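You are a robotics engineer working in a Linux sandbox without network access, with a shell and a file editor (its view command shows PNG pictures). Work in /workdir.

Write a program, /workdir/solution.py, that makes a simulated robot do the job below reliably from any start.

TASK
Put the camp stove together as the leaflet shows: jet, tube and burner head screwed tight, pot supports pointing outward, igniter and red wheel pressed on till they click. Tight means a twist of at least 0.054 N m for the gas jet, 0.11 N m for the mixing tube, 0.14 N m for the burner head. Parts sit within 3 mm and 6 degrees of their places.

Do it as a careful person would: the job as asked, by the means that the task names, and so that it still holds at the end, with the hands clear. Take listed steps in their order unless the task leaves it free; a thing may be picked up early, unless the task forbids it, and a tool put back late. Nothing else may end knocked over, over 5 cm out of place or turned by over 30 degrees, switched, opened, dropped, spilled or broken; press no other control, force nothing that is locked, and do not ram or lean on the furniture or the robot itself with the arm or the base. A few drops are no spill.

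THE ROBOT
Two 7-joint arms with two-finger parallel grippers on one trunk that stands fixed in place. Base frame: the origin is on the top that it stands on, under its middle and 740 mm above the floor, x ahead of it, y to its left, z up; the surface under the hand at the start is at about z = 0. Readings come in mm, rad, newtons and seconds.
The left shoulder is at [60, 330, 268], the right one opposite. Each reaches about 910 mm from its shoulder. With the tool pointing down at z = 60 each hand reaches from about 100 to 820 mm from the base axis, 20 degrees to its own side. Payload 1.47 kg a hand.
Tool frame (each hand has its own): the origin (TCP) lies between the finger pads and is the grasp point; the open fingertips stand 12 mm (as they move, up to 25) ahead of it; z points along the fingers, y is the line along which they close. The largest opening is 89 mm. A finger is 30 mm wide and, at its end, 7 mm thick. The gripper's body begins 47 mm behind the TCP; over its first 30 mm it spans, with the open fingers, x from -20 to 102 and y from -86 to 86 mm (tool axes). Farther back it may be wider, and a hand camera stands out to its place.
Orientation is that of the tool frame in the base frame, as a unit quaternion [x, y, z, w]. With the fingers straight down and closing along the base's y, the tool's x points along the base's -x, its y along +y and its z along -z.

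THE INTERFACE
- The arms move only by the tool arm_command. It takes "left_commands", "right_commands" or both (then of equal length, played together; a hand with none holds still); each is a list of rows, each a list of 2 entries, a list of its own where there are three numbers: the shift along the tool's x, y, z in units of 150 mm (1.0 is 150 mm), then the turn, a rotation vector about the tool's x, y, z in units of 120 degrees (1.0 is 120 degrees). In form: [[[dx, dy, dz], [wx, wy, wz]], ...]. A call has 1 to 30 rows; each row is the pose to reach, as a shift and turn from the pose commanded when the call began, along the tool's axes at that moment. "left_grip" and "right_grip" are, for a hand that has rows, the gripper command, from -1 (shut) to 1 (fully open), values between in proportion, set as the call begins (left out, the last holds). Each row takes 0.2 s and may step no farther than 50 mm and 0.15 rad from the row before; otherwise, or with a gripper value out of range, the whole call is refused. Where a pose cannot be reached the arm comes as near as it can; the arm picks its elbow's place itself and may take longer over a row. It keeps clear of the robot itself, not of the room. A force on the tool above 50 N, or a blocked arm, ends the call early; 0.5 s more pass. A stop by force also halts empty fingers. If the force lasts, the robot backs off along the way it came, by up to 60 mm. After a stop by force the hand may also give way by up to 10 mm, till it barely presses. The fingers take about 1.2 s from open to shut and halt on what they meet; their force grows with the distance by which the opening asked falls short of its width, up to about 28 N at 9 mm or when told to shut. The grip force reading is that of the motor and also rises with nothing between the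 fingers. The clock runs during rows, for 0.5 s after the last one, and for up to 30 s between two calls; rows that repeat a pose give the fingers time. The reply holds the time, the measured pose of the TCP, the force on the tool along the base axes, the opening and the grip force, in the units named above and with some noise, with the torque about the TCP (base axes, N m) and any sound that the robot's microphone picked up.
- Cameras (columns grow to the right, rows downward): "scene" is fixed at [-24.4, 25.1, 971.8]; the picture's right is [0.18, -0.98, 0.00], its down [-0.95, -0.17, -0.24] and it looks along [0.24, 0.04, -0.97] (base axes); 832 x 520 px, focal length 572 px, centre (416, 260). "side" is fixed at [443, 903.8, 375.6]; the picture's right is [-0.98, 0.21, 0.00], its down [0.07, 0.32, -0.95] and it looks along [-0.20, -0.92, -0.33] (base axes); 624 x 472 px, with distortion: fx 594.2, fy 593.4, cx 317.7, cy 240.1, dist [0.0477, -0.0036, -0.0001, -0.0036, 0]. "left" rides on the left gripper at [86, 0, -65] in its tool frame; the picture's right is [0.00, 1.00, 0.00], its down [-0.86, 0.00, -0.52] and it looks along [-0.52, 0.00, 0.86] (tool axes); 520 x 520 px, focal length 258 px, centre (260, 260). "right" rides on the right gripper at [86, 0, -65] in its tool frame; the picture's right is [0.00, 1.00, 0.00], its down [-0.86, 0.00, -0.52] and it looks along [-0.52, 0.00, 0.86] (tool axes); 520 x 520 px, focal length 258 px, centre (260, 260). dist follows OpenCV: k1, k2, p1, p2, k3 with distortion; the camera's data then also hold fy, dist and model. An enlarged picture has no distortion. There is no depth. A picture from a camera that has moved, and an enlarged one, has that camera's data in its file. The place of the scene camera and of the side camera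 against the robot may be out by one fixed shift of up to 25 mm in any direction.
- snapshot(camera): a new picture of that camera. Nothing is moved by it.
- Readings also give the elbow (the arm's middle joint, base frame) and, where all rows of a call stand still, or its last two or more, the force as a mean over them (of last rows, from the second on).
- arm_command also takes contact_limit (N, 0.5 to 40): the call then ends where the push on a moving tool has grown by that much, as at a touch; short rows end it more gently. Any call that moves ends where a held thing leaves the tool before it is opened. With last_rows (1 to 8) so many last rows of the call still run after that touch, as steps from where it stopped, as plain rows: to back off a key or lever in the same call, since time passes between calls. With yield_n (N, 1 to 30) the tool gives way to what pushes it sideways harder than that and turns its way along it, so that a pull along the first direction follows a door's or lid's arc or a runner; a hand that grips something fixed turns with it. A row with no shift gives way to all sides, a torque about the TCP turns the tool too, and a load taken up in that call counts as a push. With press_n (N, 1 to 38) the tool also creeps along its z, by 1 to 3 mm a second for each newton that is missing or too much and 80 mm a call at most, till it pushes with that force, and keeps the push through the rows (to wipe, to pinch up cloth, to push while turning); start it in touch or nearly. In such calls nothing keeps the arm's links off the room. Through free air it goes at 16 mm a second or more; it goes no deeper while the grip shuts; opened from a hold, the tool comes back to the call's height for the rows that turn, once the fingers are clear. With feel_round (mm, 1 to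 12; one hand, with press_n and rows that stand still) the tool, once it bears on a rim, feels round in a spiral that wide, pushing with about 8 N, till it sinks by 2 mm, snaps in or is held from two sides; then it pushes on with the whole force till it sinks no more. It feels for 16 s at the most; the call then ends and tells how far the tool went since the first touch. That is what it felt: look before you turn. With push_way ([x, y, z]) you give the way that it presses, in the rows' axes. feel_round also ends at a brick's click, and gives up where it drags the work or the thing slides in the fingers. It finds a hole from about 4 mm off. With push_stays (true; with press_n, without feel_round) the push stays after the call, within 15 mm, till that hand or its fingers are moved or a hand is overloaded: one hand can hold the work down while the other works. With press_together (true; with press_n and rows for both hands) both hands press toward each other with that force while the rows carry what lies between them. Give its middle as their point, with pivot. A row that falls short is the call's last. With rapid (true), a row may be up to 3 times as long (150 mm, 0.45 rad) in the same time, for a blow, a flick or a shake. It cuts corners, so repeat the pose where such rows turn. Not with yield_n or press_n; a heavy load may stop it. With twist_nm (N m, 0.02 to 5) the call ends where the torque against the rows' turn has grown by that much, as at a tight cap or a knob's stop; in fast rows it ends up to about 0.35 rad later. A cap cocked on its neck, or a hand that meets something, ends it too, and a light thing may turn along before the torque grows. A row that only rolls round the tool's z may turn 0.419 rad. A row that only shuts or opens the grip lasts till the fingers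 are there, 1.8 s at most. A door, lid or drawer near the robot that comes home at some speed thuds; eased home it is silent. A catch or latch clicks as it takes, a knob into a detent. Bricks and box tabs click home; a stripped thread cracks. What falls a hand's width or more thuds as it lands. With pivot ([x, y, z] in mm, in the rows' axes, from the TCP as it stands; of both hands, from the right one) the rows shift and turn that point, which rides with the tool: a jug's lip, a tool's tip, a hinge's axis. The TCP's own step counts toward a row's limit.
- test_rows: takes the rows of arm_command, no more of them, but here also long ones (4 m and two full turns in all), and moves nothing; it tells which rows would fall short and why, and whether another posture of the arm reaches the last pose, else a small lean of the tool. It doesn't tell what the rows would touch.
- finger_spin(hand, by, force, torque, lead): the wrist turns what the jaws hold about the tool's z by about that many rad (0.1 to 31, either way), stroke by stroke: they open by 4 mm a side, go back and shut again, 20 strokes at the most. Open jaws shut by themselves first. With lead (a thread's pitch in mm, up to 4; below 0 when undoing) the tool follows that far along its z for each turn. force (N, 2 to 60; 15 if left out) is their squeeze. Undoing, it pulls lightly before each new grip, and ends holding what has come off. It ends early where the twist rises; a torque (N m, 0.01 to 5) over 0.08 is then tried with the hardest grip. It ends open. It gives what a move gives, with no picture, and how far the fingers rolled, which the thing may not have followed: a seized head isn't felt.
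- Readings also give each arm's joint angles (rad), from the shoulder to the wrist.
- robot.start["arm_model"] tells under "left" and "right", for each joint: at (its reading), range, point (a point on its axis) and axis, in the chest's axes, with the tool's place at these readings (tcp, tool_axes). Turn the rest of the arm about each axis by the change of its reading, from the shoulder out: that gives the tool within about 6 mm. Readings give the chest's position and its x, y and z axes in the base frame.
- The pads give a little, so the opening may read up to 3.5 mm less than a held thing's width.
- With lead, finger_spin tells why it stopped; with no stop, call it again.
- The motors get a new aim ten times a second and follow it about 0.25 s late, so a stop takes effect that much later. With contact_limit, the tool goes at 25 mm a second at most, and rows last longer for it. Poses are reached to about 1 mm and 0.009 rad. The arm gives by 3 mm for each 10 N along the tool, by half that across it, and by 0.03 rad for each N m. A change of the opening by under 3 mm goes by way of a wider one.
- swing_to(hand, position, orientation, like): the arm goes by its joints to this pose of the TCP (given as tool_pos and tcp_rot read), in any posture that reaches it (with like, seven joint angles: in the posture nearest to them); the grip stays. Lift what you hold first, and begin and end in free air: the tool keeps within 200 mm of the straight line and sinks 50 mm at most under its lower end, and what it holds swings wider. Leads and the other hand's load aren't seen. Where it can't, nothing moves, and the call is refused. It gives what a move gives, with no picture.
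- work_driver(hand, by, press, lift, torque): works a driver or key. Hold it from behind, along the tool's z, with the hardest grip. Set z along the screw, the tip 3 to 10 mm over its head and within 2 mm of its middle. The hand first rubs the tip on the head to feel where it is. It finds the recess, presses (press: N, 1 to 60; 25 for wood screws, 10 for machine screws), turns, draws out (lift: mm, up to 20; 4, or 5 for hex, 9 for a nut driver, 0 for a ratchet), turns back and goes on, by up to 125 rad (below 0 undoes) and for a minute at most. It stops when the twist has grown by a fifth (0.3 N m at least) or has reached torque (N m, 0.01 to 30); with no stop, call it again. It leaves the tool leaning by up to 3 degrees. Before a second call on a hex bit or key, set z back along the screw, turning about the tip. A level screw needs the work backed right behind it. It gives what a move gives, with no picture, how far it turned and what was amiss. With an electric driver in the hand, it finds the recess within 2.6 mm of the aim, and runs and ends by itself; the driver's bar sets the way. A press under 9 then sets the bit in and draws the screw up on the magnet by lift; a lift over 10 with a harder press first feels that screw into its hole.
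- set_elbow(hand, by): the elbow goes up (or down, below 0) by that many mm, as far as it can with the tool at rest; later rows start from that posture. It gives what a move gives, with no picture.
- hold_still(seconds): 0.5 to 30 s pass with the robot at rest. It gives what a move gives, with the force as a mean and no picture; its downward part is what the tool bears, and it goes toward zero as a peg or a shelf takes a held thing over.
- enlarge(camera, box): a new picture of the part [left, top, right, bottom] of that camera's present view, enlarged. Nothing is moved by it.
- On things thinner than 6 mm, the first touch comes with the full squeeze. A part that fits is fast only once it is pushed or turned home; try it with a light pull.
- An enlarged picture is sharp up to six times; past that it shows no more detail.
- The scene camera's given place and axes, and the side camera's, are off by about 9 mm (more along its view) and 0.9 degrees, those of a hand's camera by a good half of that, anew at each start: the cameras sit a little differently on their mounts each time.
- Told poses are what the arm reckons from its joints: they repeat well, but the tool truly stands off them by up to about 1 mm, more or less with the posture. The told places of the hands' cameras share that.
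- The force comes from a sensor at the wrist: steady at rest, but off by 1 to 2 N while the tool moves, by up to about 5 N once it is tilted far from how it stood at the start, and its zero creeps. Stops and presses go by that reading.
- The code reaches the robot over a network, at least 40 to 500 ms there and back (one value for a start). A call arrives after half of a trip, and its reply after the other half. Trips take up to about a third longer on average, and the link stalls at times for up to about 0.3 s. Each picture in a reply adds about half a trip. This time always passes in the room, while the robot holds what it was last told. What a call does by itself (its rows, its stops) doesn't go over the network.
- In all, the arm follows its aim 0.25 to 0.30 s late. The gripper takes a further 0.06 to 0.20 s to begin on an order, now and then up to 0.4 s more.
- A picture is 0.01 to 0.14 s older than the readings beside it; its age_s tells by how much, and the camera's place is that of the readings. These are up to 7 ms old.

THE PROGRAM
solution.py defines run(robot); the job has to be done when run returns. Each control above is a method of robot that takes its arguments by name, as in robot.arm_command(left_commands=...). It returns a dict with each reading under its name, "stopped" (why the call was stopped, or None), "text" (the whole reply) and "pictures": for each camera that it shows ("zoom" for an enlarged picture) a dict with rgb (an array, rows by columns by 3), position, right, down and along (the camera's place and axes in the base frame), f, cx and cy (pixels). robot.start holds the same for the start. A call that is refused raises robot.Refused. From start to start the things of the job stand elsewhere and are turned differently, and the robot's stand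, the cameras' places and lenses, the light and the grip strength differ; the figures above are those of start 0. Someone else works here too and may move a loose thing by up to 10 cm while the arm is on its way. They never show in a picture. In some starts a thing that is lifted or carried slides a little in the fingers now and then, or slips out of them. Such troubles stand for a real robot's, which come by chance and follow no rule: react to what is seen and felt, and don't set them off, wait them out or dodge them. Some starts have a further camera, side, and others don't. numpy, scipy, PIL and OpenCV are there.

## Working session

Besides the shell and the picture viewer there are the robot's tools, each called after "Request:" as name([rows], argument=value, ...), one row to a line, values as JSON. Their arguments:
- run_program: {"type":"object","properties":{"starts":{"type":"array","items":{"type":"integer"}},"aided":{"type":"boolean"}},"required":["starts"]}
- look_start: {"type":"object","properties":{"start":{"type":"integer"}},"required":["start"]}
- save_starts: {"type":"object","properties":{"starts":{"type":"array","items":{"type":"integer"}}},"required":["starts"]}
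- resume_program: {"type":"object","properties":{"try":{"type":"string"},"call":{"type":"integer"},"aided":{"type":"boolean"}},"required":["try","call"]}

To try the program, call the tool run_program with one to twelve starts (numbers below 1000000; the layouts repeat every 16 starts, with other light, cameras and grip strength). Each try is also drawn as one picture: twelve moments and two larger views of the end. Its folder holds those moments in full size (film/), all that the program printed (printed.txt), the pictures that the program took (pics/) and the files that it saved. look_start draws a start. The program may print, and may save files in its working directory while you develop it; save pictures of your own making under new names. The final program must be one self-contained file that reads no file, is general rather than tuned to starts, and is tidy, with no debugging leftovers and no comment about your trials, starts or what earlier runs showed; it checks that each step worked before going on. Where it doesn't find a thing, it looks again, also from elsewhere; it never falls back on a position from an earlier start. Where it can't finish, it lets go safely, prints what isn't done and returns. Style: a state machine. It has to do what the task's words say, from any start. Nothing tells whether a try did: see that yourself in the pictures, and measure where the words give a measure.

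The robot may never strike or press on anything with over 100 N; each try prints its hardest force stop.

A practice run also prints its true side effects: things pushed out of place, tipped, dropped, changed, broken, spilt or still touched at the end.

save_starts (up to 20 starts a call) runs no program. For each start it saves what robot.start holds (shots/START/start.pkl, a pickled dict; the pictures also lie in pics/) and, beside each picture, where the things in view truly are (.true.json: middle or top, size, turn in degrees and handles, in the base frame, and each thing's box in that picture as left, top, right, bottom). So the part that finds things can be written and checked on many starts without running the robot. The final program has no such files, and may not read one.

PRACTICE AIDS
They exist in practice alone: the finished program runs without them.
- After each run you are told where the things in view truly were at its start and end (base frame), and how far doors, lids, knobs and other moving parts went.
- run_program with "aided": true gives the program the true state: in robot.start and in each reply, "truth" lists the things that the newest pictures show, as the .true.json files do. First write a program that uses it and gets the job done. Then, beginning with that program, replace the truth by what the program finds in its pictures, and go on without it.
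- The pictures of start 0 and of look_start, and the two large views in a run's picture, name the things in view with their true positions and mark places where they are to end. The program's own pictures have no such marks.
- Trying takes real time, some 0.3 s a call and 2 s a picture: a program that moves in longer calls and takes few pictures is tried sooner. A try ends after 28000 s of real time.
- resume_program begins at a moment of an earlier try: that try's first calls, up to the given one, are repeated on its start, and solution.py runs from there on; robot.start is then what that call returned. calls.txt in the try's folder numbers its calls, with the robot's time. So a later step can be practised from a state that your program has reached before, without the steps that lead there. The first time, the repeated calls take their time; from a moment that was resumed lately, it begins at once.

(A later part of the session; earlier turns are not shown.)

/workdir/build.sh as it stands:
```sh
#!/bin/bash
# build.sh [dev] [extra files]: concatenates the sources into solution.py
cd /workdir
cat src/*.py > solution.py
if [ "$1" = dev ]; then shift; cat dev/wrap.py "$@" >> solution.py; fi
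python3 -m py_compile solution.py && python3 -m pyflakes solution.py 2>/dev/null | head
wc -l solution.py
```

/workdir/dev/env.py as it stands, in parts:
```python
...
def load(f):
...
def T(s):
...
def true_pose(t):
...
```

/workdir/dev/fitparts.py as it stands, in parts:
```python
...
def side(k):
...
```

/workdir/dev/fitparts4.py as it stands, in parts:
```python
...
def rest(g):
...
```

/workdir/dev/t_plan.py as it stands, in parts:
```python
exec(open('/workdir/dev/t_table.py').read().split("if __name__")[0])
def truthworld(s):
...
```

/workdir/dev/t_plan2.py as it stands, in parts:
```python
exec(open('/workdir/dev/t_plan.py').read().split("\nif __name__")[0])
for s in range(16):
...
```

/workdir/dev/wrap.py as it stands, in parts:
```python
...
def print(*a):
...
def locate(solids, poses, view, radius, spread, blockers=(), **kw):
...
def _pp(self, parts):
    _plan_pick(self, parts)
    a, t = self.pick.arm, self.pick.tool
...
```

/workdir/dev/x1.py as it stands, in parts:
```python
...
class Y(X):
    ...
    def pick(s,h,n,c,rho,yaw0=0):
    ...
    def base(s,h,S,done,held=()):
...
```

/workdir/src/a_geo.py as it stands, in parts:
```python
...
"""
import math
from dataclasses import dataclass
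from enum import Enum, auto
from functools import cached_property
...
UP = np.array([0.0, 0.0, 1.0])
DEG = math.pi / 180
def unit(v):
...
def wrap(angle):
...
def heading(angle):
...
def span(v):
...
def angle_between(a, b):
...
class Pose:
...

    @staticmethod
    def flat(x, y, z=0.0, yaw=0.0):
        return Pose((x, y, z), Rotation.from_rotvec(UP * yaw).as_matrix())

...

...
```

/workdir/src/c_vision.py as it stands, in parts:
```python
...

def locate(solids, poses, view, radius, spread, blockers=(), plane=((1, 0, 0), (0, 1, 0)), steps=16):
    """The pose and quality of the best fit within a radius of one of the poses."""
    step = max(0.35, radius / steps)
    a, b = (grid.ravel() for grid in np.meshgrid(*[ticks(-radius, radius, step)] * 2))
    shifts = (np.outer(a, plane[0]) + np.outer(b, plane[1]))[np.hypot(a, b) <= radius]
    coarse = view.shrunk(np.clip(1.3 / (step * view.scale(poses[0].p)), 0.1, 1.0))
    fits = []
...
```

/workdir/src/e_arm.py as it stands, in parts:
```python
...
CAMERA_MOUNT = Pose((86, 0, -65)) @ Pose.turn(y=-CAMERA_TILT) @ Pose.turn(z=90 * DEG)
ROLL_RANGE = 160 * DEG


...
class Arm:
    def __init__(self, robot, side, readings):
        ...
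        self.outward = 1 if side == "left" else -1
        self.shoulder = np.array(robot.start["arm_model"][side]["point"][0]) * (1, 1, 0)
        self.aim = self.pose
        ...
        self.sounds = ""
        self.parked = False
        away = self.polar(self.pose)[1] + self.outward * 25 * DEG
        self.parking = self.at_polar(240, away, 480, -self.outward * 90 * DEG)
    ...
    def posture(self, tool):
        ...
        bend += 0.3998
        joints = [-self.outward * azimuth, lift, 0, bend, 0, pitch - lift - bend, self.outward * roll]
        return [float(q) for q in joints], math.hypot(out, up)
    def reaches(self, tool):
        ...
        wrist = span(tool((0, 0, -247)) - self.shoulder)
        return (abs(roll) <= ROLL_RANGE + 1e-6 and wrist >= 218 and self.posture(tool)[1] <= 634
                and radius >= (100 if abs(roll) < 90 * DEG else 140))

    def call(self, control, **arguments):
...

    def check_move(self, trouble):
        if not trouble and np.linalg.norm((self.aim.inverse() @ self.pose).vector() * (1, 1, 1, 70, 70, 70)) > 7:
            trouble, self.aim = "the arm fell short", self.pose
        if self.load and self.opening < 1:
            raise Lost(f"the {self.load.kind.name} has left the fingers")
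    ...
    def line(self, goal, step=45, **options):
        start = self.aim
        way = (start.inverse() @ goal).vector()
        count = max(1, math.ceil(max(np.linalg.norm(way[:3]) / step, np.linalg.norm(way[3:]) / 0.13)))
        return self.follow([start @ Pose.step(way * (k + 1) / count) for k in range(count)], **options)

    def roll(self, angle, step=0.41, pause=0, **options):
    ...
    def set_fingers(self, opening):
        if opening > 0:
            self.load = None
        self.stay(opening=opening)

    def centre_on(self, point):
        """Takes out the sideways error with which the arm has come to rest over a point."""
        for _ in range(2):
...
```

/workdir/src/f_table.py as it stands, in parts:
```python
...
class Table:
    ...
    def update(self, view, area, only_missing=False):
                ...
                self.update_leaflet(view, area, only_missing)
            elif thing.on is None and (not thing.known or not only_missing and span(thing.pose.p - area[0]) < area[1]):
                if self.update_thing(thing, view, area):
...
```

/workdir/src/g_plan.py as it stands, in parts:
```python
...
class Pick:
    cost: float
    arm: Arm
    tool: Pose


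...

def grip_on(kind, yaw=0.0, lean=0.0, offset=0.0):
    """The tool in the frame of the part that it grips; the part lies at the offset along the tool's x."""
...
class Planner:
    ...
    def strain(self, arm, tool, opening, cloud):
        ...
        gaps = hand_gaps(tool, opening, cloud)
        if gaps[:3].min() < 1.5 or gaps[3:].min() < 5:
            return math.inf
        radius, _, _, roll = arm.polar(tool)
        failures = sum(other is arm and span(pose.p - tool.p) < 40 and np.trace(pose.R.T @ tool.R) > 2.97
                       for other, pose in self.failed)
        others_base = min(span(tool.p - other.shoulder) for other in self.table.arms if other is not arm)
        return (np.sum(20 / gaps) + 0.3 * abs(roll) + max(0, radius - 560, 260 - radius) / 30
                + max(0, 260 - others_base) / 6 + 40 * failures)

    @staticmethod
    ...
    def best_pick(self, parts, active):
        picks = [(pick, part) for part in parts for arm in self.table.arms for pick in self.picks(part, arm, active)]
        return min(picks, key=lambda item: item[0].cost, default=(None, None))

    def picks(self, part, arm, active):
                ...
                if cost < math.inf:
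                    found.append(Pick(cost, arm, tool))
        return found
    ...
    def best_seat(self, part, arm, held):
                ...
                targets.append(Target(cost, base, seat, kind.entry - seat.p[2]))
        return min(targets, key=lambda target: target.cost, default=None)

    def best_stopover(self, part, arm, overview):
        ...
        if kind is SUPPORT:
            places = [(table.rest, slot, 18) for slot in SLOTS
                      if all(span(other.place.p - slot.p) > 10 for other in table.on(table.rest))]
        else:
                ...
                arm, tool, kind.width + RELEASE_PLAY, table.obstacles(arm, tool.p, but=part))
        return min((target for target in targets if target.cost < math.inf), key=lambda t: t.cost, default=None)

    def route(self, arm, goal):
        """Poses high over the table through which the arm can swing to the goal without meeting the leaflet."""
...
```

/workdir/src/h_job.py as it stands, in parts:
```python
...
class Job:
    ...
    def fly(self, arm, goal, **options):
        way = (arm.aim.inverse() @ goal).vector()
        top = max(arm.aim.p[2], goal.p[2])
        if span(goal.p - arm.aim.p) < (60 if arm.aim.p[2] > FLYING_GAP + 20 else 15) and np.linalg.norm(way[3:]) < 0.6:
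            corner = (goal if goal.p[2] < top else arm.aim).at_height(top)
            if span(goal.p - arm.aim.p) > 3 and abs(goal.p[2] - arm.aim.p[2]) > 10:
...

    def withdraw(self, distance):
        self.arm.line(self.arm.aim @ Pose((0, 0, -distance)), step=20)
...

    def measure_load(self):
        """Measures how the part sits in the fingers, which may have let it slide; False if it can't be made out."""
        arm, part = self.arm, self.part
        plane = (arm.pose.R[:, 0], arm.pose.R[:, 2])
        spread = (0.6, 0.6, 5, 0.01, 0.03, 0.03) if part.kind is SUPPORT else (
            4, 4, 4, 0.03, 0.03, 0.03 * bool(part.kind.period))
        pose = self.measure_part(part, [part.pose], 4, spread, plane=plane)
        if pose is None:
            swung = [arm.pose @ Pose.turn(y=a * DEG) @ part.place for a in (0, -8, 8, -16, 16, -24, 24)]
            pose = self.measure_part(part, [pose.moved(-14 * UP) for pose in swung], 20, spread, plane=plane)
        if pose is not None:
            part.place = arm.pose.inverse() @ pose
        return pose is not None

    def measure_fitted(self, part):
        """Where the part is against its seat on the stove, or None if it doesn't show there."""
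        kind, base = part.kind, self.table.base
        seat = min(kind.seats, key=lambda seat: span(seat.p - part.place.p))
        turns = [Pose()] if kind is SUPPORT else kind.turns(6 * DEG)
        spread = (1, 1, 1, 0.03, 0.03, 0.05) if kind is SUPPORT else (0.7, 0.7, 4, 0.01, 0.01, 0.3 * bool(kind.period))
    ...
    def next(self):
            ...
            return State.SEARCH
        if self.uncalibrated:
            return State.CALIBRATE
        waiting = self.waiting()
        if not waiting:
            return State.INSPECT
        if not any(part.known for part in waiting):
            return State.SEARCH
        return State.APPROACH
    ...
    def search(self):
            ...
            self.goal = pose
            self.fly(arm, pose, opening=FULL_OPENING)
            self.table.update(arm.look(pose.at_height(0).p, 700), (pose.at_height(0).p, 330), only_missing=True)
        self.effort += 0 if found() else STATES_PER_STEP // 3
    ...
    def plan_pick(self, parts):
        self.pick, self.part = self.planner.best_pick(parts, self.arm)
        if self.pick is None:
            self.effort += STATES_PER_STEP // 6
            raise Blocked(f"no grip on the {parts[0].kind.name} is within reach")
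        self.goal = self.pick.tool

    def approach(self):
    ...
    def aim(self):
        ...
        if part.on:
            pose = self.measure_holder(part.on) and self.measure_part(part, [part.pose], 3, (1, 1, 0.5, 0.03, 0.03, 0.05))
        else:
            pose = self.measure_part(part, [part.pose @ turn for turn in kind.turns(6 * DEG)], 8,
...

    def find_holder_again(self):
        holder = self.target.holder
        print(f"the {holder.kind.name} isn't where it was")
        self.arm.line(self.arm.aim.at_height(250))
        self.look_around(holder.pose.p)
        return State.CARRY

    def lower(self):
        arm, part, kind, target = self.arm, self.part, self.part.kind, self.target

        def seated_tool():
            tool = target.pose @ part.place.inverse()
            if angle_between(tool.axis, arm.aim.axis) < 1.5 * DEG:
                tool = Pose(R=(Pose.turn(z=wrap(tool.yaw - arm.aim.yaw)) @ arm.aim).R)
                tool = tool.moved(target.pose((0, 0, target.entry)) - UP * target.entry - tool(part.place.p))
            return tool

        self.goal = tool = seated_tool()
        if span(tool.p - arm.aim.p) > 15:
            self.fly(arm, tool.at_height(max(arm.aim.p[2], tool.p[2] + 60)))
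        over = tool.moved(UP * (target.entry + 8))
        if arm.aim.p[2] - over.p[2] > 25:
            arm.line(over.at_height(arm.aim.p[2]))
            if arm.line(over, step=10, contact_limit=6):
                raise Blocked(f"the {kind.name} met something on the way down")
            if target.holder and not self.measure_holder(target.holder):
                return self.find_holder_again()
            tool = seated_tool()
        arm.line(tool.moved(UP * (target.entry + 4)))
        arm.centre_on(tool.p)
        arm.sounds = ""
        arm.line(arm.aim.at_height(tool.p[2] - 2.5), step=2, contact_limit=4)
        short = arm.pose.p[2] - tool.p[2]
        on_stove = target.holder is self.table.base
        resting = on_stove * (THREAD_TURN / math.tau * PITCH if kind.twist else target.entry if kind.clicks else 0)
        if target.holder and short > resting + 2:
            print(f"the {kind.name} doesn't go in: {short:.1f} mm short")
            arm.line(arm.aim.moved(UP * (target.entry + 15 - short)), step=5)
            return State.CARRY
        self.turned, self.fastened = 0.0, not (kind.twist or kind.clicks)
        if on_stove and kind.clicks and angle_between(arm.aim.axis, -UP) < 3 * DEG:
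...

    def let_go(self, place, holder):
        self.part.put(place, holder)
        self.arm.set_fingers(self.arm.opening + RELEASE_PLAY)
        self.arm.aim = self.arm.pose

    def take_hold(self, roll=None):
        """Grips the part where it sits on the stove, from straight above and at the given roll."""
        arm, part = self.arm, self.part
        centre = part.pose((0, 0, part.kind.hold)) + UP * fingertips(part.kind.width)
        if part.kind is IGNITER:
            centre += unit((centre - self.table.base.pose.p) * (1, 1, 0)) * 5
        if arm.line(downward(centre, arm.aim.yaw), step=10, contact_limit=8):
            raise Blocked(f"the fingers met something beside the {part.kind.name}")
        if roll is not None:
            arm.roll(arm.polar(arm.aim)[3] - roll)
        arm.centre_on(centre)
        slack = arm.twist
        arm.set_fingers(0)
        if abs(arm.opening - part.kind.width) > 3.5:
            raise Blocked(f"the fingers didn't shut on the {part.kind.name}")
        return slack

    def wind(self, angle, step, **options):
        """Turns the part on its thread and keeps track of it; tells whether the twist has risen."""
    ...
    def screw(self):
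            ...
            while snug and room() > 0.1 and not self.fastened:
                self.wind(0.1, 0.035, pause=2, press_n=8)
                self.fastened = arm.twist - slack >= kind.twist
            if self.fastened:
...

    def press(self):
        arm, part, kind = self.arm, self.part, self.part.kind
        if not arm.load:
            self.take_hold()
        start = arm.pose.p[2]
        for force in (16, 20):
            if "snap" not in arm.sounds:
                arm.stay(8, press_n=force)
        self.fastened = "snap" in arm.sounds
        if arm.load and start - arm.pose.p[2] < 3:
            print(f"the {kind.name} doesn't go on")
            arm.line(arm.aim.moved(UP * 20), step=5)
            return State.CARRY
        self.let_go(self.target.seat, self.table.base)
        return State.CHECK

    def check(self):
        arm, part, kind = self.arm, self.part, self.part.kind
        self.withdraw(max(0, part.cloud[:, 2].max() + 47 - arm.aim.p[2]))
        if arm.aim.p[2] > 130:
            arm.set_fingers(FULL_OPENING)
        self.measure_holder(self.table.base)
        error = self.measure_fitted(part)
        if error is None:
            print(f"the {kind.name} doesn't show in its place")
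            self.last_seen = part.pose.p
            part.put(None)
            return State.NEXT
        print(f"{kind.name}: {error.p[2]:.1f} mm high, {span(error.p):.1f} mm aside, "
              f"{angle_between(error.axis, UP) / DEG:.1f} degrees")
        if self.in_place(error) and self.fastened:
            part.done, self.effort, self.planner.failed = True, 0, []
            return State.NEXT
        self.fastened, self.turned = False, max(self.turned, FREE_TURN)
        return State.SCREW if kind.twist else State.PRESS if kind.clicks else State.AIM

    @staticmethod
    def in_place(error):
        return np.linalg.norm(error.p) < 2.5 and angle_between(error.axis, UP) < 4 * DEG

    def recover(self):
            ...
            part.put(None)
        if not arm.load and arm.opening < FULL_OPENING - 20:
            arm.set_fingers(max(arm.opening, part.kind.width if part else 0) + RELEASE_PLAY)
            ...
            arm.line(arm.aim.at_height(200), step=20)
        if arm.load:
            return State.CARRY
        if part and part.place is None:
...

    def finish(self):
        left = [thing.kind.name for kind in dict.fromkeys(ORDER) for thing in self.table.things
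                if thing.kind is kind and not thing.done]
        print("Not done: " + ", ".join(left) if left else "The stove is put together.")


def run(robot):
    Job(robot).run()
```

```bash
cd /workdir && export OMP_NUM_THREADS=1 OPENBLAS_NUM_THREADS=1 && cat > dev/t_sup.py <<'EOF'
exec(open('/workdir/dev/t_plan.py').read().split("if __name__")[0])
for s in range(16):
    arms,tb=truthworld(s)
    sup=[x for x in tb.things if x.kind is SUPPORT]
    d=lambda p:'/'.join('%3.0f'%span(p-a.shoulder) for a in arms)
    print(s,'base',d(tb.base.pose.p),'| sockets',' '.join(d((tb.base.pose@k).p) for k in SOCKETS),'| sup',' '.join(d(x.pose.p) for x in sup),'| wheel',d(tb.base.pose((92,0,0))))
s=3
arms,tb=truthworld(s); pl=Planner(tb)
for kind in ORDER[:6]:
    p=[x for x in tb.things if x.kind is kind][0]; p.put(kind.seats[0],tb.base)
sup=[x for x in tb.things if x.kind is SUPPORT]
sup.sort(key=lambda x:x.pose.p[0])
for x,k in zip(sup[1:],sorted(SOCKETS,key=lambda k:-span((tb.base.pose@k).p-(334,86,0)))): x.put(k,tb.base)
part=sup[0]; arm=arms[1]; cloud=tb.obstacles(arm,part.pose.p,but=part)
for lean in (0,-10,10,-17,17,-24,24,-31):
    for yaw in (0,180):
        g=grip_on(SUPPORT,yaw*DEG,lean*DEG); tool=part.pose@g
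        tg=pl.best_seat(part,arm,g.inverse())
        print(lean,yaw,arm.reaches(tool),arm.reaches(tool.at_height(tool.p[2]+150)),arm.polar(tool)*(1,57.3,1,57.3),pl.strain(arm,tool,17,cloud),tg and tg.cost)
EOF
python3 dev/t_sup.py
```

```text
Traceback (most recent call last):
  File "/workdir/dev/t_sup.py", line 1, in <module>
    exec(open('/workdir/dev/t_plan.py').read().split("if __name__")[0])
    ~~~~^^^^^^^^^^^^^^^^^^^^^^^^^^^^^^^^^^^^^^^^^^^^^^^^^^^^^^^^^^^^^^^
  File "<string>", line 1
    exec(open('/workdir/dev/t_table.py').read().split("
                                                      ^
SyntaxError: unterminated string literal (detected at line 1)
```

```bash
cd /workdir && export OMP_NUM_THREADS=1 OPENBLAS_NUM_THREADS=1 && cat > dev/w.py <<'EOF'
exec(open('/workdir/dev/env.py').read())
class Fake:
    def __init__(s,st): s.start=pickle.load(open(f'/workdir/shots/{st}/start.pkl','rb'))
def setpose(a,P): a.readings[a.side+'_tool_pos']=P.p; a.readings[a.side+'_tcp_rot']=Rotation.from_matrix(P.R).as_quat(); a.aim=P
def world(s,parked=True):
    r=Fake(s); rd=dict(r.start); arms=[Arm(r,h,rd) for h in('left','right')]
    if parked:
        for a in arms: setpose(a,a.parking)
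    return arms,Table(arms)
def truthworld(s):
    arms,tb=world(s); t=T(s)
    for th in tb.things:
        if th.on is None: th.place=true_pose(t[th.kind.name][0])
    return arms,tb
EOF
sed -i '1s/.*/exec(open("\/workdir\/dev\/w.py").read())/' dev/t_sup.py; python3 dev/t_sup.py
```

```text
0 base 283/459 | sockets 260/514 237/466 314/404 332/458 | sup 482/234 494/267 509/303 528/343 | wheel 320/524
1 base 310/409 | sockets 328/442 257/456 301/382 363/364 | sup 585/192 601/235 619/279 641/324 | wheel 392/401
2 base 235/455 | sockets 288/422 228/499 182/492 254/415 | sup 498/204 512/232 530/265 552/303 | wheel 317/364
3 base 368/435 | sockets 380/381 422/427 364/489 314/449 | sup 466/194 482/191 502/200 526/219 | wheel 322/391
4 base 279/438 | sockets 264/490 228/462 303/388 331/421 | sup 443/224 453/234 468/254 488/280 | wheel 327/482
5 base 299/522 | sockets 298/471 354/506 310/574 245/543 | sup 484/255 496/290 512/329 532/370 | wheel 235/490
6 base 668/323 | sockets 713/309 701/375 623/346 638/272 | sup 946/423 929/438 915/458 904/482 | wheel 689/243
7 base 293/489 | sockets 303/538 238/517 293/441 348/465 | sup 472/260 492/289 516/322 542/359 | wheel 368/523
8 base 368/480 | sockets 356/432 421/456 389/529 316/509 | sup 526/162 528/196 533/236 543/278 | wheel 290/463
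9 base 245/516 | sockets 250/566 190/541 253/466 300/495 | sup 462/253 476/283 493/317 515/354 | wheel 316/555
10 base 346/361 | sockets 294/391 367/315 399/336 334/409 | sup 457/223 467/244 481/272 499/305 | wheel 268/450
11 base 302/480 | sockets 315/427 357/470 298/534 248/497 | sup 463/257 483/282 507/313 534/348 | wheel 259/440
12 base 324/441 | sockets 309/496 274/452 348/387 376/438 | sup 574/301 611/333 649/369 688/407 | wheel 372/503
13 base 637/405 | sockets 683/390 669/457 592/426 607/354 | sup 988/478 948/462 909/451 870/446 | wheel 660/325
14 base 305/650 | sockets 260/671 280/599 353/633 337/702 | sup 500/179 517/197 537/224 560/257 | wheel 298/735
15 base 366/456 | sockets 374/402 420/448 365/510 311/470 | sup 581/186 593/229 608/274 626/320 | wheel 314/413
0 0 False False [186.23  86.38 107.37 168.64] inf 3.6006340102746286
0 180 False False [186.23  86.38 107.37 -11.37] inf None
-10 0 False False [182.06  86.64 106.85 168.38] inf 3.7086376559809837
-10 180 True True [190.43  86.13 107.14 -11.12] 4.971192245744212 None
10 0 False False [190.43  86.13 107.14 168.89] inf 3.888505480258793
10 180 False False [182.06  86.64 106.85 -11.64] inf None
-17 0 False False [179.23  86.83 106.05 168.19] inf 3.5781778039156102
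-17 180 True True [193.32  85.96 106.53 -10.95] 5.121492153381137 None
17 0 False False [193.32  85.96 106.53 169.06] inf 4.157215619381475
17 180 False False [179.23  86.83 106.05 -11.82] inf None
-24 0 False False [176.51  87.01 104.91 168.  ] inf 3.4755844141160974
-24 180 True True [196.11  85.8  105.57 -10.79] 5.332571542273729 None
24 0 False False [196.11  85.8  105.57 169.22] inf 4.492732252074684
24 180 False False [176.51  87.01 104.91 -12.01] inf None
-31 0 False False [173.96  87.19 103.44 167.82] inf 3.3876537897984393
-31 180 True True [198.77  85.65 104.28 -10.65] 5.426488924831364 None
```

```bash
cd /workdir && python3 - <<'EOF'
import pickle
s=pickle.load(open('shots/0/start.pkl','rb'))
print(s['arm_model']['left']['range'])
def sub(p,old,new):
    s=open(p).read(); assert s.count(old)==1,(p,s.count(old),old); open(p,'w').write(s.replace(old,new))
sub('src/a_geo.py',"import math\n","import math\nfrom contextlib import suppress\n")
sub('src/c_vision.py','''def locate(solids, poses, view, radius, spread, blockers=(), plane=((1, 0, 0), (0, 1, 0)), steps=16):
    """The pose and quality of the best fit within a radius of one of the poses."""
    step = max(0.35, radius / steps)
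    a, b = (grid.ravel() for grid in np.meshgrid(*[ticks(-radius, radius, step)] * 2))
    shifts = (np.outer(a, plane[0]) + np.outer(b, plane[1]))[np.hypot(a, b) <= radius]
''','''def locate(solids, poses, view, radius, spread, blockers=(), along=((1, 0, 0), (0, 1, 0)), steps=16):
    """The pose and quality of the best fit within a radius, along the given ways, of one of the poses."""
    step = max(0.35, radius / steps)
    grid = np.stack(np.meshgrid(*[ticks(-radius, radius, step)] * len(along)), -1).reshape(-1, len(along))
    shifts = grid[np.linalg.norm(grid, axis=1) <= radius] @ np.array(along)
''')
# ---- arm
sub('src/e_arm.py',"ROLL_RANGE = 160 * DEG\n","")
sub('src/e_arm.py','''        return (abs(roll) <= ROLL_RANGE + 1e-6 and wrist >= 218 and self.posture(tool)[1] <= 634
                and radius >= (100 if abs(roll) < 90 * DEG else 140))
''','''        return wrist >= 218 and self.posture(tool)[1] <= 634 and radius >= (100 if abs(roll) < 90 * DEG else 140)
''')
sub('src/e_arm.py','''    def check_move(self, trouble):
        if not trouble and np.linalg.norm((self.aim.inverse() @ self.pose).vector() * (1, 1, 1, 70, 70, 70)) > 7:
            trouble, self.aim = "the arm fell short", self.pose
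        if self.load''','''    def distance_to(self, goal):
        return np.linalg.norm((goal.inverse() @ self.pose).vector() * (1, 1, 1, 70, 70, 70))

    def check_move(self, trouble):
        if self.distance_to(self.aim) > 3:
            self.aim = self.pose
        if self.load''')
sub('src/e_arm.py','''        start = self.aim
        way = (start.inverse() @ goal).vector()
        count = max(1, math.ceil(max(np.linalg.norm(way[:3]) / step, np.linalg.norm(way[3:]) / 0.13)))
        return self.follow([start @ Pose.step(way * (k + 1) / count) for k in range(count)], **options)
''','''        for tolerance in (3, 7):
            start = self.aim
            way = (start.inverse() @ goal).vector()
            count = max(1, math.ceil(max(np.linalg.norm(way[:3]) / step, np.linalg.norm(way[3:]) / 0.13)))
            touched = self.follow([start @ Pose.step(way * (k + 1) / count) for k in range(count)], **options)
            if touched or self.distance_to(goal) <= tolerance:
                return touched
        raise Blocked("the arm fell short")
''')
sub('src/e_arm.py','''        if opening > 0:
            self.load = None
        self.stay(opening=opening)
''','''        if opening > 0:
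            self.load = None
        self.stay(opening=opening)
        self.aim = self.pose if self.squeezing else self.aim
        self.squeezing = opening == 0
''')
sub('src/e_arm.py','''        self.parked = False
        away''','''        self.parked = self.squeezing = False
        away''')
sub('src/e_arm.py',"pitch - lift - bend, self.outward * roll]","pitch - lift - bend, self.outward * np.clip(roll, -3, 3)]")
# ---- table
sub('src/f_table.py',"            elif thing.on is None and (not thing.known or","            elif thing.on is None and thing.kind.patch and (not thing.known or")
# ---- planner
sub('src/g_plan.py','''        if gaps[:3].min() < 1.5 or gaps[3:].min() < 5:
            return math.inf
''','''        other, = (other for other in self.table.arms if other is not arm)
        to_other = min(span(point - other.shoulder) for point in tool([(0, 0, 0), (0, 0, -247)]))
        if gaps[:3].min() < 1.5 or gaps[3:].min() < 5 or to_other < 220:
            return math.inf
''')
sub('src/g_plan.py','''        failures = sum(other is arm and span(pose.p - tool.p) < 40 and np.trace(pose.R.T @ tool.R) > 2.97
                       for other, pose in self.failed)
        others_base = min(span(tool.p - other.shoulder) for other in self.table.arms if other is not arm)
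        return (np.sum(20 / gaps) + 0.3 * abs(roll) + max(0, radius - 560, 260 - radius) / 30
                + max(0, 260 - others_base) / 6 + 40 * failures)
''','''        failures = sum(tried is arm and span(pose.p - tool.p) < 40 and np.trace(pose.R.T @ tool.R) > 2.97
                       for tried, pose in self.failed)
        return (np.sum(20 / gaps) + 0.3 * abs(roll) + max(0, abs(roll) - 150 * DEG) * 25
                + max(0, radius - 560, 260 - radius) / 30 + max(0, 280 - to_other) / 5 + 40 * failures)
''')
sub('src/g_plan.py','''        picks = [(pick, part) for part in parts for arm in self.table.arms for pick in self.picks(part, arm, active)]
        return min(picks, key=lambda item: item[0].cost, default=(None, None))
''','''        """Of several parts the most awkward goes first, while it still has the choice of seats."""
        choices = [[pick for arm in self.table.arms for pick in self.picks(part, arm, active)] for part in parts]
        return max((min(picks, key=cost_of) for picks in choices if picks), key=cost_of, default=None)
''')
sub('src/g_plan.py',"found.append(Pick(cost, arm, tool))","found.append(Pick(cost, part, arm, tool))")
sub('src/g_plan.py',"    cost: float\n    arm: Arm\n","    cost: float\n    part: Thing\n    arm: Arm\n")
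sub('src/g_plan.py',"def grip_on(","def cost_of(choice):\n    return choice.cost\n\n\ndef grip_on(")
sub('src/g_plan.py',"min(targets, key=lambda target: target.cost, default=None)","min(targets, key=cost_of, default=None)")
sub('src/g_plan.py',"key=lambda t: t.cost, default=None)","key=cost_of, default=None)")
sub('src/g_plan.py',"            places = [(table.rest, slot, 18) for slot in SLOTS\n                      if all(","            places = [(table.rest, slot, 8) for slot in SLOTS\n                      if table.rest.known and all(")
sub('src/g_plan.py','''    def route(self''','''    def viewpoints(self, arm, part):
        """Poses over the stove from which the camera sees a fitted part, the best first; a support must show its side."""
        radius, azimuth, _, _ = arm.polar(part.pose)
        height = max(thing.cloud[:, 2].max() for thing in self.table.on(self.table.base)) + 47
        cloud = self.table.obstacles(arm, part.pose.p, but=part)

        def cost(tool):
            sight = part.pose.inverse()(tool(CAMERA_MOUNT.p))
            edge_on = part.kind is SUPPORT and abs(sight[1]) < abs(sight[0])
            return (self.strain(arm, tool, FULL_OPENING, cloud) + 20 * (edge_on or self.hidden(tool, part.middle, cloud))
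                    + 2 * abs(arm.polar(tool)[3] - arm.polar(arm.aim)[3]))

        tools = [arm.at_polar(np.clip(radius, 230, 660), azimuth, height, roll * DEG) for roll in range(-150, 151, 30)]
        return sorted((tool for tool in tools if cost(tool) < math.inf), key=cost)

    def route(self''')
EOF
cat > /tmp/edit.py <<'EOF'
p='/workdir/src/h_job.py'; s=open(p).read()
def sub(old,new):
    global s
    assert s.count(old)==1,(s.count(old),old); s=s.replace(old,new)
def between(a,b,new):
    global s
    i=s.index(a); j=s.index(b,i); s=s[:i]+new+s[j:]
between("    def measure_load(self):","    def measure_fitted",'''    def measure_load(self):
        """Measures how the part sits in the fingers, which may have let it slide; False if it can't be made out.

        A support shows only its edge to the camera, so it is felt into place instead.
        """
        arm, part = self.arm, self.part
        if part.kind is SUPPORT:
            return True
        along = (arm.pose.R[:, 0], arm.pose.R[:, 2])
        spread = (4, 4, 4, 0.03, 0.03, 0.03 * bool(part.kind.period))
        pose = self.measure_part(part, [part.pose], 4, spread, along=along)
        if pose is None:
            swung = [arm.pose @ Pose.turn(y=a * DEG) @ part.place for a in (0, -8, 8, -16, 16, -24, 24)]
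            pose = self.measure_part(part, [pose.moved(-14 * UP) for pose in swung], 20, spread, along=along)
        if pose is not None:
            part.place = arm.pose.inverse() @ pose
        return pose is not None

''')
sub('''        if self.uncalibrated:
            return State.CALIBRATE
        waiting''','''        if self.uncalibrated:
            return State.CALIBRATE
        for arm in self.arms:
            if arm.load:
                self.use(arm)
                return State.CARRY
        waiting''')
sub("            self.fly(arm, pose, opening=FULL_OPENING)\n","            self.fly(arm, pose, opening=None if arm.load else FULL_OPENING)\n")
sub('''        self.pick, self.part = self.planner.best_pick(parts, self.arm)
''','''        self.pick = self.planner.best_pick(parts, self.arm)
''')
sub("        self.goal = self.pick.tool\n","        self.part, self.goal = self.pick.part, self.pick.tool\n")
sub('''            pose = self.measure_holder(part.on) and self.measure_part(part, [part.pose], 3, (1, 1, 0.5, 0.03, 0.03, 0.05))
''','''            pose = self.measure_holder(part.on) and self.measure_part(part, [part.pose], 3, (0, 1, 0, 0.03, 0, 0.05),
                                                                      along=[part.pose.R[:, 1]])
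''')
between("    def find_holder_again","    def let_go",'''    def find_holder_again(self):
        holder = self.target.holder
        print(f"the {holder.kind.name} isn't where it was")
        self.arm.line(self.arm.aim.at_height(250))
        self.last_seen = holder.pose.p
        if holder not in self.look_around(holder.pose.p):
            holder.place = None
        return State.NEXT

    def lower(self):
        arm, part, kind, target = self.arm, self.part, self.part.kind, self.target

        def seated_tool():
            tool = target.pose @ part.place.inverse()
            if angle_between(tool.axis, arm.aim.axis) < 1.5 * DEG:
                tool = Pose(R=(Pose.turn(z=wrap(tool.yaw - arm.aim.yaw)) @ arm.aim).R)
                tool = tool.moved(target.pose.p - tool(part.place.p))
            return tool

        self.goal = tool = seated_tool()
        if span(tool.p - arm.aim.p) > 15:
            self.fly(arm, tool.at_height(max(arm.aim.p[2], tool.p[2] + 60)))
        may_slide = kind.height - kind.hold if kind is SUPPORT else 0
        over = tool.moved(UP * (target.entry + may_slide + 6))
        if arm.aim.p[2] - over.p[2] > 25:
            arm.line(over.at_height(arm.aim.p[2]))
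            if arm.line(over, step=5, contact_limit=5):
                raise Blocked(f"the {kind.name} met something on the way down")
            if target.holder and not self.measure_holder(target.holder):
                return self.find_holder_again()
            tool = seated_tool()
        arm.line(tool.moved(UP * (target.entry + may_slide + 4)))
        on_stove = target.holder is self.table.base
        resting = on_stove * (THREAD_TURN / math.tau * PITCH if kind.twist else 3 if kind.clicks else 0)
        allowed = max(resting + 2, min(may_slide, target.entry) - 3) if target.holder else math.inf
        arm.sounds = ""
        if not self.feel_way_in(tool, allowed):
            print(f"the {kind.name} doesn't go in")
            arm.line(tool.at_height(max(arm.aim.p[2], over.p[2]) + 8), step=5)
            return State.CARRY
        self.turned, self.fastened = 0.0, not (kind.twist or kind.clicks)
        if on_stove and kind.clicks:
            return State.PRESS
        self.let_go(target.seat.moved(UP * resting), target.holder)
        if on_stove:
            return State.SCREW if kind.twist else State.CHECK
        self.withdraw(kind.height - kind.hold + 22)
        return State.NEXT

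    def feel_way_in(self, tool, allowed):
        """Lowers the part until it touches, and tries close by while that is more than allowed over its seat."""
        arm = self.arm
        if self.part.kind is SUPPORT:
            shifts = [self.target.pose.R[:, 0] * x for x in (-2.5, 2.5, -5, 5, -7.5, 7.5)]
        else:
            shifts = [heading(k * 144 * DEG) * (0.8 if k < 5 else 1.7) for k in range(10)]
        for shift in [np.zeros(3), *shifts]:
            if shift.any():
                arm.line(arm.aim.moved(UP * 2))
                arm.line(tool.moved(shift).at_height(arm.aim.p[2]), step=2, contact_limit=3)
            arm.centre_on(tool.p + shift)
            for force in (4, 5):
                arm.line(arm.aim.at_height(tool.p[2] - 2.5), step=2 if force == 4 else 1, contact_limit=force)
                if arm.pose.p[2] - tool.p[2] <= allowed:
                    return True
        return False

''')
between("    def let_go","    def wind",'''    def let_go(self, place, holder):
        self.part.put(place, holder)
        self.arm.set_fingers(self.arm.opening + RELEASE_PLAY)

    def take_hold(self, roll=None):
        """Grips the part where it sits on the stove, from straight above and at the given roll."""
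        arm, part = self.arm, self.part
        centre = part.pose((0, 0, part.kind.hold)) + UP * fingertips(part.kind.width)
        if part.kind is IGNITER:
            centre += unit((centre - self.table.base.pose.p) * (1, 1, 0)) * 5
        if arm.line(downward(centre, arm.aim.yaw), step=10, contact_limit=8):
            raise Blocked(f"the fingers met something beside the {part.kind.name}")
        if roll is not None:
            arm.roll(arm.polar(arm.aim)[3] - roll)
        arm.centre_on(centre)
        slack = arm.twist
        arm.set_fingers(0)
        if abs(arm.opening - part.kind.width) > 3.5:
            raise Blocked(f"the fingers didn't shut on the {part.kind.name}")
        return slack

''')
sub('''                self.wind(0.1, 0.035, pause=2, press_n=8)
''','''                self.wind(0.1 if arm.twist - slack < 0.04 else 0.05, 0.035, pause=2, press_n=8)
''')
between("    def press(self):","    @staticmethod\n    def in_place",'''    def press(self):
        arm = self.arm
        if not arm.load:
            self.take_hold()
        for force in (16, 16, 19, 22):
            if "snap" not in arm.sounds:
                arm.stay(8, press_n=force, push_way=(-UP @ arm.aim.R).tolist())
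        self.fastened = "snap" in arm.sounds
        self.let_go(self.target.seat, self.table.base)
        return State.CHECK

    def check(self):
        arm, part, kind = self.arm, self.part, self.part.kind
        self.withdraw(max(0, part.cloud[:, 2].max() + 47 - arm.aim.p[2]))
        error = self.examine(part, from_here=kind is not SUPPORT)
        if error is None:
            print(f"the {kind.name} doesn't show in its place")
            self.last_seen = part.pose.p
            part.put(None)
            return State.NEXT
        if self.in_place(error) and self.fastened:
            part.done, self.effort, self.planner.failed = True, 0, []
            return State.NEXT
        self.fastened, self.turned = False, max(self.turned, FREE_TURN)
        if not (kind.twist or kind.clicks):
            return State.AIM
        self.fly(arm, downward(part.pose((0, 0, kind.height + 47)), arm.aim.yaw), opening=kind.width + RELEASE_PLAY)
        return State.SCREW if kind.twist else State.PRESS

    def examine(self, part, from_here):
        """How far a fitted part is off its seat, or None if it doesn't show; looks from elsewhere before finding fault."""
        arm, found = self.arm, None
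        for tool in [None] * from_here + self.planner.viewpoints(arm, part)[:5:2]:
            if tool:
                self.fly(arm, tool, opening=FULL_OPENING)
            self.measure_holder(self.table.base)
            error = self.measure_fitted(part)
            found = error or found
            if error:
                print(f"{part.kind.name}: {error.p[2]:.1f} mm high, {span(error.p):.1f} mm aside, "
                      f"leaning by {angle_between(error.axis, UP) / DEG:.1f} degrees")
                if self.in_place(error):
                    break
        return found

''')
sub("        return np.linalg.norm(error.p) < 2.5 and angle_between(error.axis, UP) < 4 * DEG","        return abs(error.p[2]) < 1.8 and span(error.p) < 2.8 and angle_between(error.axis, UP) < 5 * DEG")
between("        if not arm.load and arm.opening < FULL_OPENING - 20:","        if arm.load:\n            return State.CARRY",'''        self.get_clear()
''')
sub('''    def withdraw(self, distance):''','''    def get_clear(self):
        """Lets go of what is not being carried, and rises."""
        arm = self.arm
        if arm.squeezing and not arm.load:
            arm.set_fingers(arm.opening + RELEASE_PLAY)
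        above = arm.aim.at_height(max(arm.aim.p[2], 200))
        try:
            arm.line(above, step=20)
        except Blocked:
            arm.swing(above.moved(unit(arm.parking.p - above.p) * 60))

    def withdraw(self, distance):''')
between("    def finish(self):","        left = [",'''    def finish(self):
        """Sets down what is still held, takes the hands away and tells how it went."""
        for self.arm in sorted(self.arms, key=lambda arm: arm.parked):
            with suppress(Blocked, Lost):
                self.set_down()
            with suppress(Blocked):
                self.arm.load = None
                self.get_clear()
                self.park(self.arm)
''')
sub('''    def finish(self):''','''    def set_down(self):
        arm, part = self.arm, self.arm.load
        if part:
            target = self.planner.best_stopover(part, arm, self.overview)
            if target:
                self.fly(arm, (target.pose @ part.place.inverse()).moved(UP * 40))
            arm.line(arm.aim.at_height(0), step=3, contact_limit=4)

    def finish(self):''')
sub('''        if span(goal.p - arm.aim.p) < (60 if arm.aim.p[2] > FLYING_GAP + 20 else 15) and np.linalg.norm(way[3:]) < 0.6:
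''','''        high = top > FLYING_GAP - 10
        if span(goal.p - arm.aim.p) < (60 if high else 15) and abs(arm.polar(goal)[3] - arm.polar(arm.aim)[3]) < 0.6 + high:
''')
sub("        way = (arm.aim.inverse() @ goal).vector()\n        top =","        top =")
open(p,'w').write(s)
EOF
python3 /tmp/edit.py && sed -i 's/^    _plan_pick(self, parts)/    _plan_pick(self, parts)/' dev/wrap.py && cat > dev/t_plan.py <<'EOF'
exec(open('/workdir/dev/w.py').read())
for s in map(int,sys.argv[1:]) if sys.argv[1:] else range(16):
    arms,tb=truthworld(s); pl=Planner(tb); act=arms[0]; o=f'{s:2}'; t0=time.time()
    for kind in ORDER:
        parts=[x for x in tb.things if x.kind is kind and not x.done]
        pk=pl.best_pick(parts,act)
        if pk is None: o+=f' |{kind.name[-4:]} NONE'; part=parts[0]; part.done=True; part.put(kind.seats[len(parts)-1],tb.base); continue
        part=pk.part; act=pk.arm; H=pk.tool.inverse()@part.pose; tg=pl.best_seat(part,act,H)
        lean=angle_between(pk.tool.axis,-UP)/DEG
        g1=hand_gaps(pk.tool,kind.width+14,tb.obstacles(act,pk.tool.p,part)).min()
        o+=f' |{kind.name[-4:]} {act.side[0]}'+(f'/{lean:.0f}' if lean>3 else '')+f' {pk.cost:.0f}'+(f' g{g1:.0f}' if g1<8 else '')
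        if abs(act.polar(pk.tool)[3])>155*DEG: o+=' R'
        if tg is None: o+=' RELAY'
        elif kind.twist:
            a=pl.free_arc(part,act)
            if a[1]-a[0]<5.5: o+=f' arc{(a[1]-a[0])/DEG:.0f}'
        if tg:
            setpose(act,pk.tool); n=len(pl.route(act,tg.pose@H.inverse())); o+='*'*(n-2); setpose(act,(tg.pose@H.inverse()))
            if abs(act.polar(act.aim)[3])>155*DEG and not kind.twist: o+=' S'
        part.put(tg.seat if tg else kind.seats[0],tb.base); part.done=True
        if tg and len(pl.viewpoints(act,part))<3: o+=' NOVIEW'
    print(o,'%.1fs'%(time.time()-t0),flush=True)
EOF
export OMP_NUM_THREADS=1 OPENBLAS_NUM_THREADS=1; (python3 dev/t_plan.py 0 1 2 3 4 5 6 7 > /tmp/a.txt & python3 dev/t_plan.py 8 9 10 11 12 13 14 15 > /tmp/b.txt; wait); cat /tmp/a.txt /tmp/b.txt
```

```text
[[-3.05433, 3.05433], [-2.02458, 2.05949], [-3.05433, 3.05433], [-0.05236, 3.15905], [-3.05433, 3.05433], [-1.65806, 3.10669], [-3.05433, 3.05433]]
 0 | jet l/24 34 |tube l/10 18 |llar l 13 |uard l 10 |head l 15 |iter r/24 31 |port r 11 |port r 9 |port r 18 |port r 17 |heel l/10 23 6.0s
 1 | jet l 23 |tube l 12 |llar l/31 31 |uard l 8 |head l 17 |iter l 17 |port r/15 23 |port r 11 |port r 9 |port r 16 |heel r/17 21 3.0s
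 2 | jet l 27 g7 |tube l 13 |llar l 16 |uard l 9 |head l/24 79 RELAY |iter r 70 RELAY |port r/8 21 |port r 15 |port r 21 |port l/8 20 |heel l 12 3.9s
 3 | jet l/17 26 |tube l/10 19 |llar l 13 |uard l/17 18 |head l/10 24 |iter l 18 |port r/8 20 |port r/8 15 |port r/8 16 |port r/8 14 |heel r/24 30 2.3s
 4 | jet l/24 31 |tube l/24 26 |llar l 13 |uard l 9 |head l 17 |iter l 17 |port r/8 19 |port r 10 |port r 15 |port r 19 |heel r 13 5.9s
 5 | jet r 27 g8 |tube l 18 |llar l 13 |uard l/10 14 |head l 16 |iter l/24 23 |port r 14 |port r 10 |port r 13 |port l 17 R |heel l 15 4.4s
 6 | jet r/17 31 |tube r 13 |llar r 13 |uard r/17 17 |head r 15 |iter r 16 |port r 10 |port r 9 |port r 11 |port r 10 |heel r 14 4.0s
 7 | jet l/17 29 |tube l/10 17 |llar l 15 |uard l/10 13 |head l 21 |iter r 26 |port r 10 |port r 10 |port r 11 |port l/8 17 |heel l 13 4.0s
 8 | jet l 19 |tube l/24 28 |llar l 14 |uard l 8 |head l 15 |iter l 16 |port r/22 27 |port r/15 19 |port r 10 |port r 9 |heel r 13 5.9s
 9 | jet l/10 24 |tube l 12 |llar l 13 |uard l/10 14 |head l 16 |iter l/31 33 |port r 14 |port r 14 |port l/8 22 |port l/8 17 R |heel l 12 4.2s
10 | jet l 17 |tube l/17 23 |llar l 14 |uard l 9 |head l/17 33 |iter l 20 S |port r/8 19 |port r 10 |port r 9 |port r 8 |heel r 16 5.5s
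11 | jet l/24 34 |tube l/17 22 |llar l 13 |uard l 7 |head l/10 24 |iter l 16 |port r 14 |port r 9 |port r 11 |port r 15 |heel r 18 3.6s
12 | jet l 18 |tube l 13 |llar l/24 30 |uard l/10 14 |head l 14 |iter r 22 |port r 10 |port r 10 |port r 11 |port r 11 |heel r 14 4.5s
13 | jet r 22 |tube r 12 |llar r/24 28 |uard r/24 21 |head r 15 |iter r 19 |port r 10 |port r 9 |port r 11 |port r 12 S |heel r 18 2.8s
14 | jet l 18 |tube l 13 |llar l 14 |uard l/17 18 |head l 15 |iter l 20 |port r/15 31 NOVIEW |port r/22 32 NOVIEW |port l/8 30 |port l/8 20 |heel r/24 82 RELAY 3.3s
15 | jet l 22 |tube l 12 |llar l 14 |uard l/17 16 |head l 15 |iter l 17 |port r/15 23 |port r 11 |port r 10 |port r 8 |heel r 15 4.4s
```

```bash
cd /workdir && cat > /tmp/e.py <<'EOF'
def sub(p,old,new):
    p='/workdir/src/'+p; s=open(p).read(); assert s.count(old)==1,(p,s.count(old),old); open(p,'w').write(s.replace(old,new))
def between(p,a,b,new):
    p='/workdir/src/'+p; s=open(p).read(); i=s.index(a); j=s.index(b,i); open(p,'w').write(s[:i]+new+s[j:])
EOF
cat /tmp/e.py - > /tmp/edit.py <<'EOF'
between('g_plan.py',"    def viewpoints","    def route(self",'''    def viewpoints(self, part, active):
        """Poses over the stove from which a camera sees a fitted part, the best first; a support must show its side."""
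        height = max(thing.cloud[:, 2].max() for thing in self.table.on(self.table.base)) + 47
        found = []
        for arm in self.table.arms:
            radius, azimuth, _, _ = arm.polar(part.pose)
            cloud = self.table.obstacles(arm, part.pose.p, but=part)
            for roll in np.arange(-150, 151, 30) * DEG:
                tool = arm.at_polar(np.clip(radius, 230, 620), azimuth, height, roll)
                camera = tool @ CAMERA_MOUNT
                sight = part.pose.inverse()(camera.p)
                poor = (part.kind is SUPPORT and abs(sight[1]) < abs(sight[0]) or self.hidden(tool, part.middle, cloud)
                        or angle_between(camera.axis, unit(part.middle - camera.p)) > 30 * DEG)
                cost = self.strain(arm, tool, FULL_OPENING, cloud) + 30 * poor
                cost += 2 * abs(roll - arm.polar(arm.aim)[3]) if arm is active else 20
                if cost < math.inf:
                    found.append(Pick(cost, part, arm, tool))
        return sorted(found, key=cost_of)

''')
sub('h_job.py','''        arm, found = self.arm, None
        for tool in [None] * from_here + self.planner.viewpoints(arm, part)[:5:2]:
            if tool:
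                self.fly(arm, tool, opening=FULL_OPENING)
''','''        found = None
        for viewpoint in [None] * from_here + self.planner.viewpoints(part, self.arm)[:5:2]:
            if viewpoint:
                self.use(viewpoint.arm)
                self.fly(self.arm, viewpoint.tool, opening=FULL_OPENING)
''')
sub('h_job.py','''        self.fly(arm, downward(part.pose((0, 0, kind.height + 47))''','''        self.use(arm)
        self.fly(arm, downward(part.pose((0, 0, kind.height + 47))''')
EOF
python3 /tmp/edit.py; sed -i 's/pl.viewpoints(act,part)/pl.viewpoints(part,act)/' dev/t_plan.py; python3 dev/t_plan.py 14; ./build.sh dev
```

```text
14 | jet l 18 |tube l 13 |llar l 14 |uard l/17 18 |head l 15 |iter l 20 |port r/15 31 |port r/22 32 |port l/8 30 |port l/8 20 |heel r/24 82 RELAY 3.6s
1762 solution.py
```

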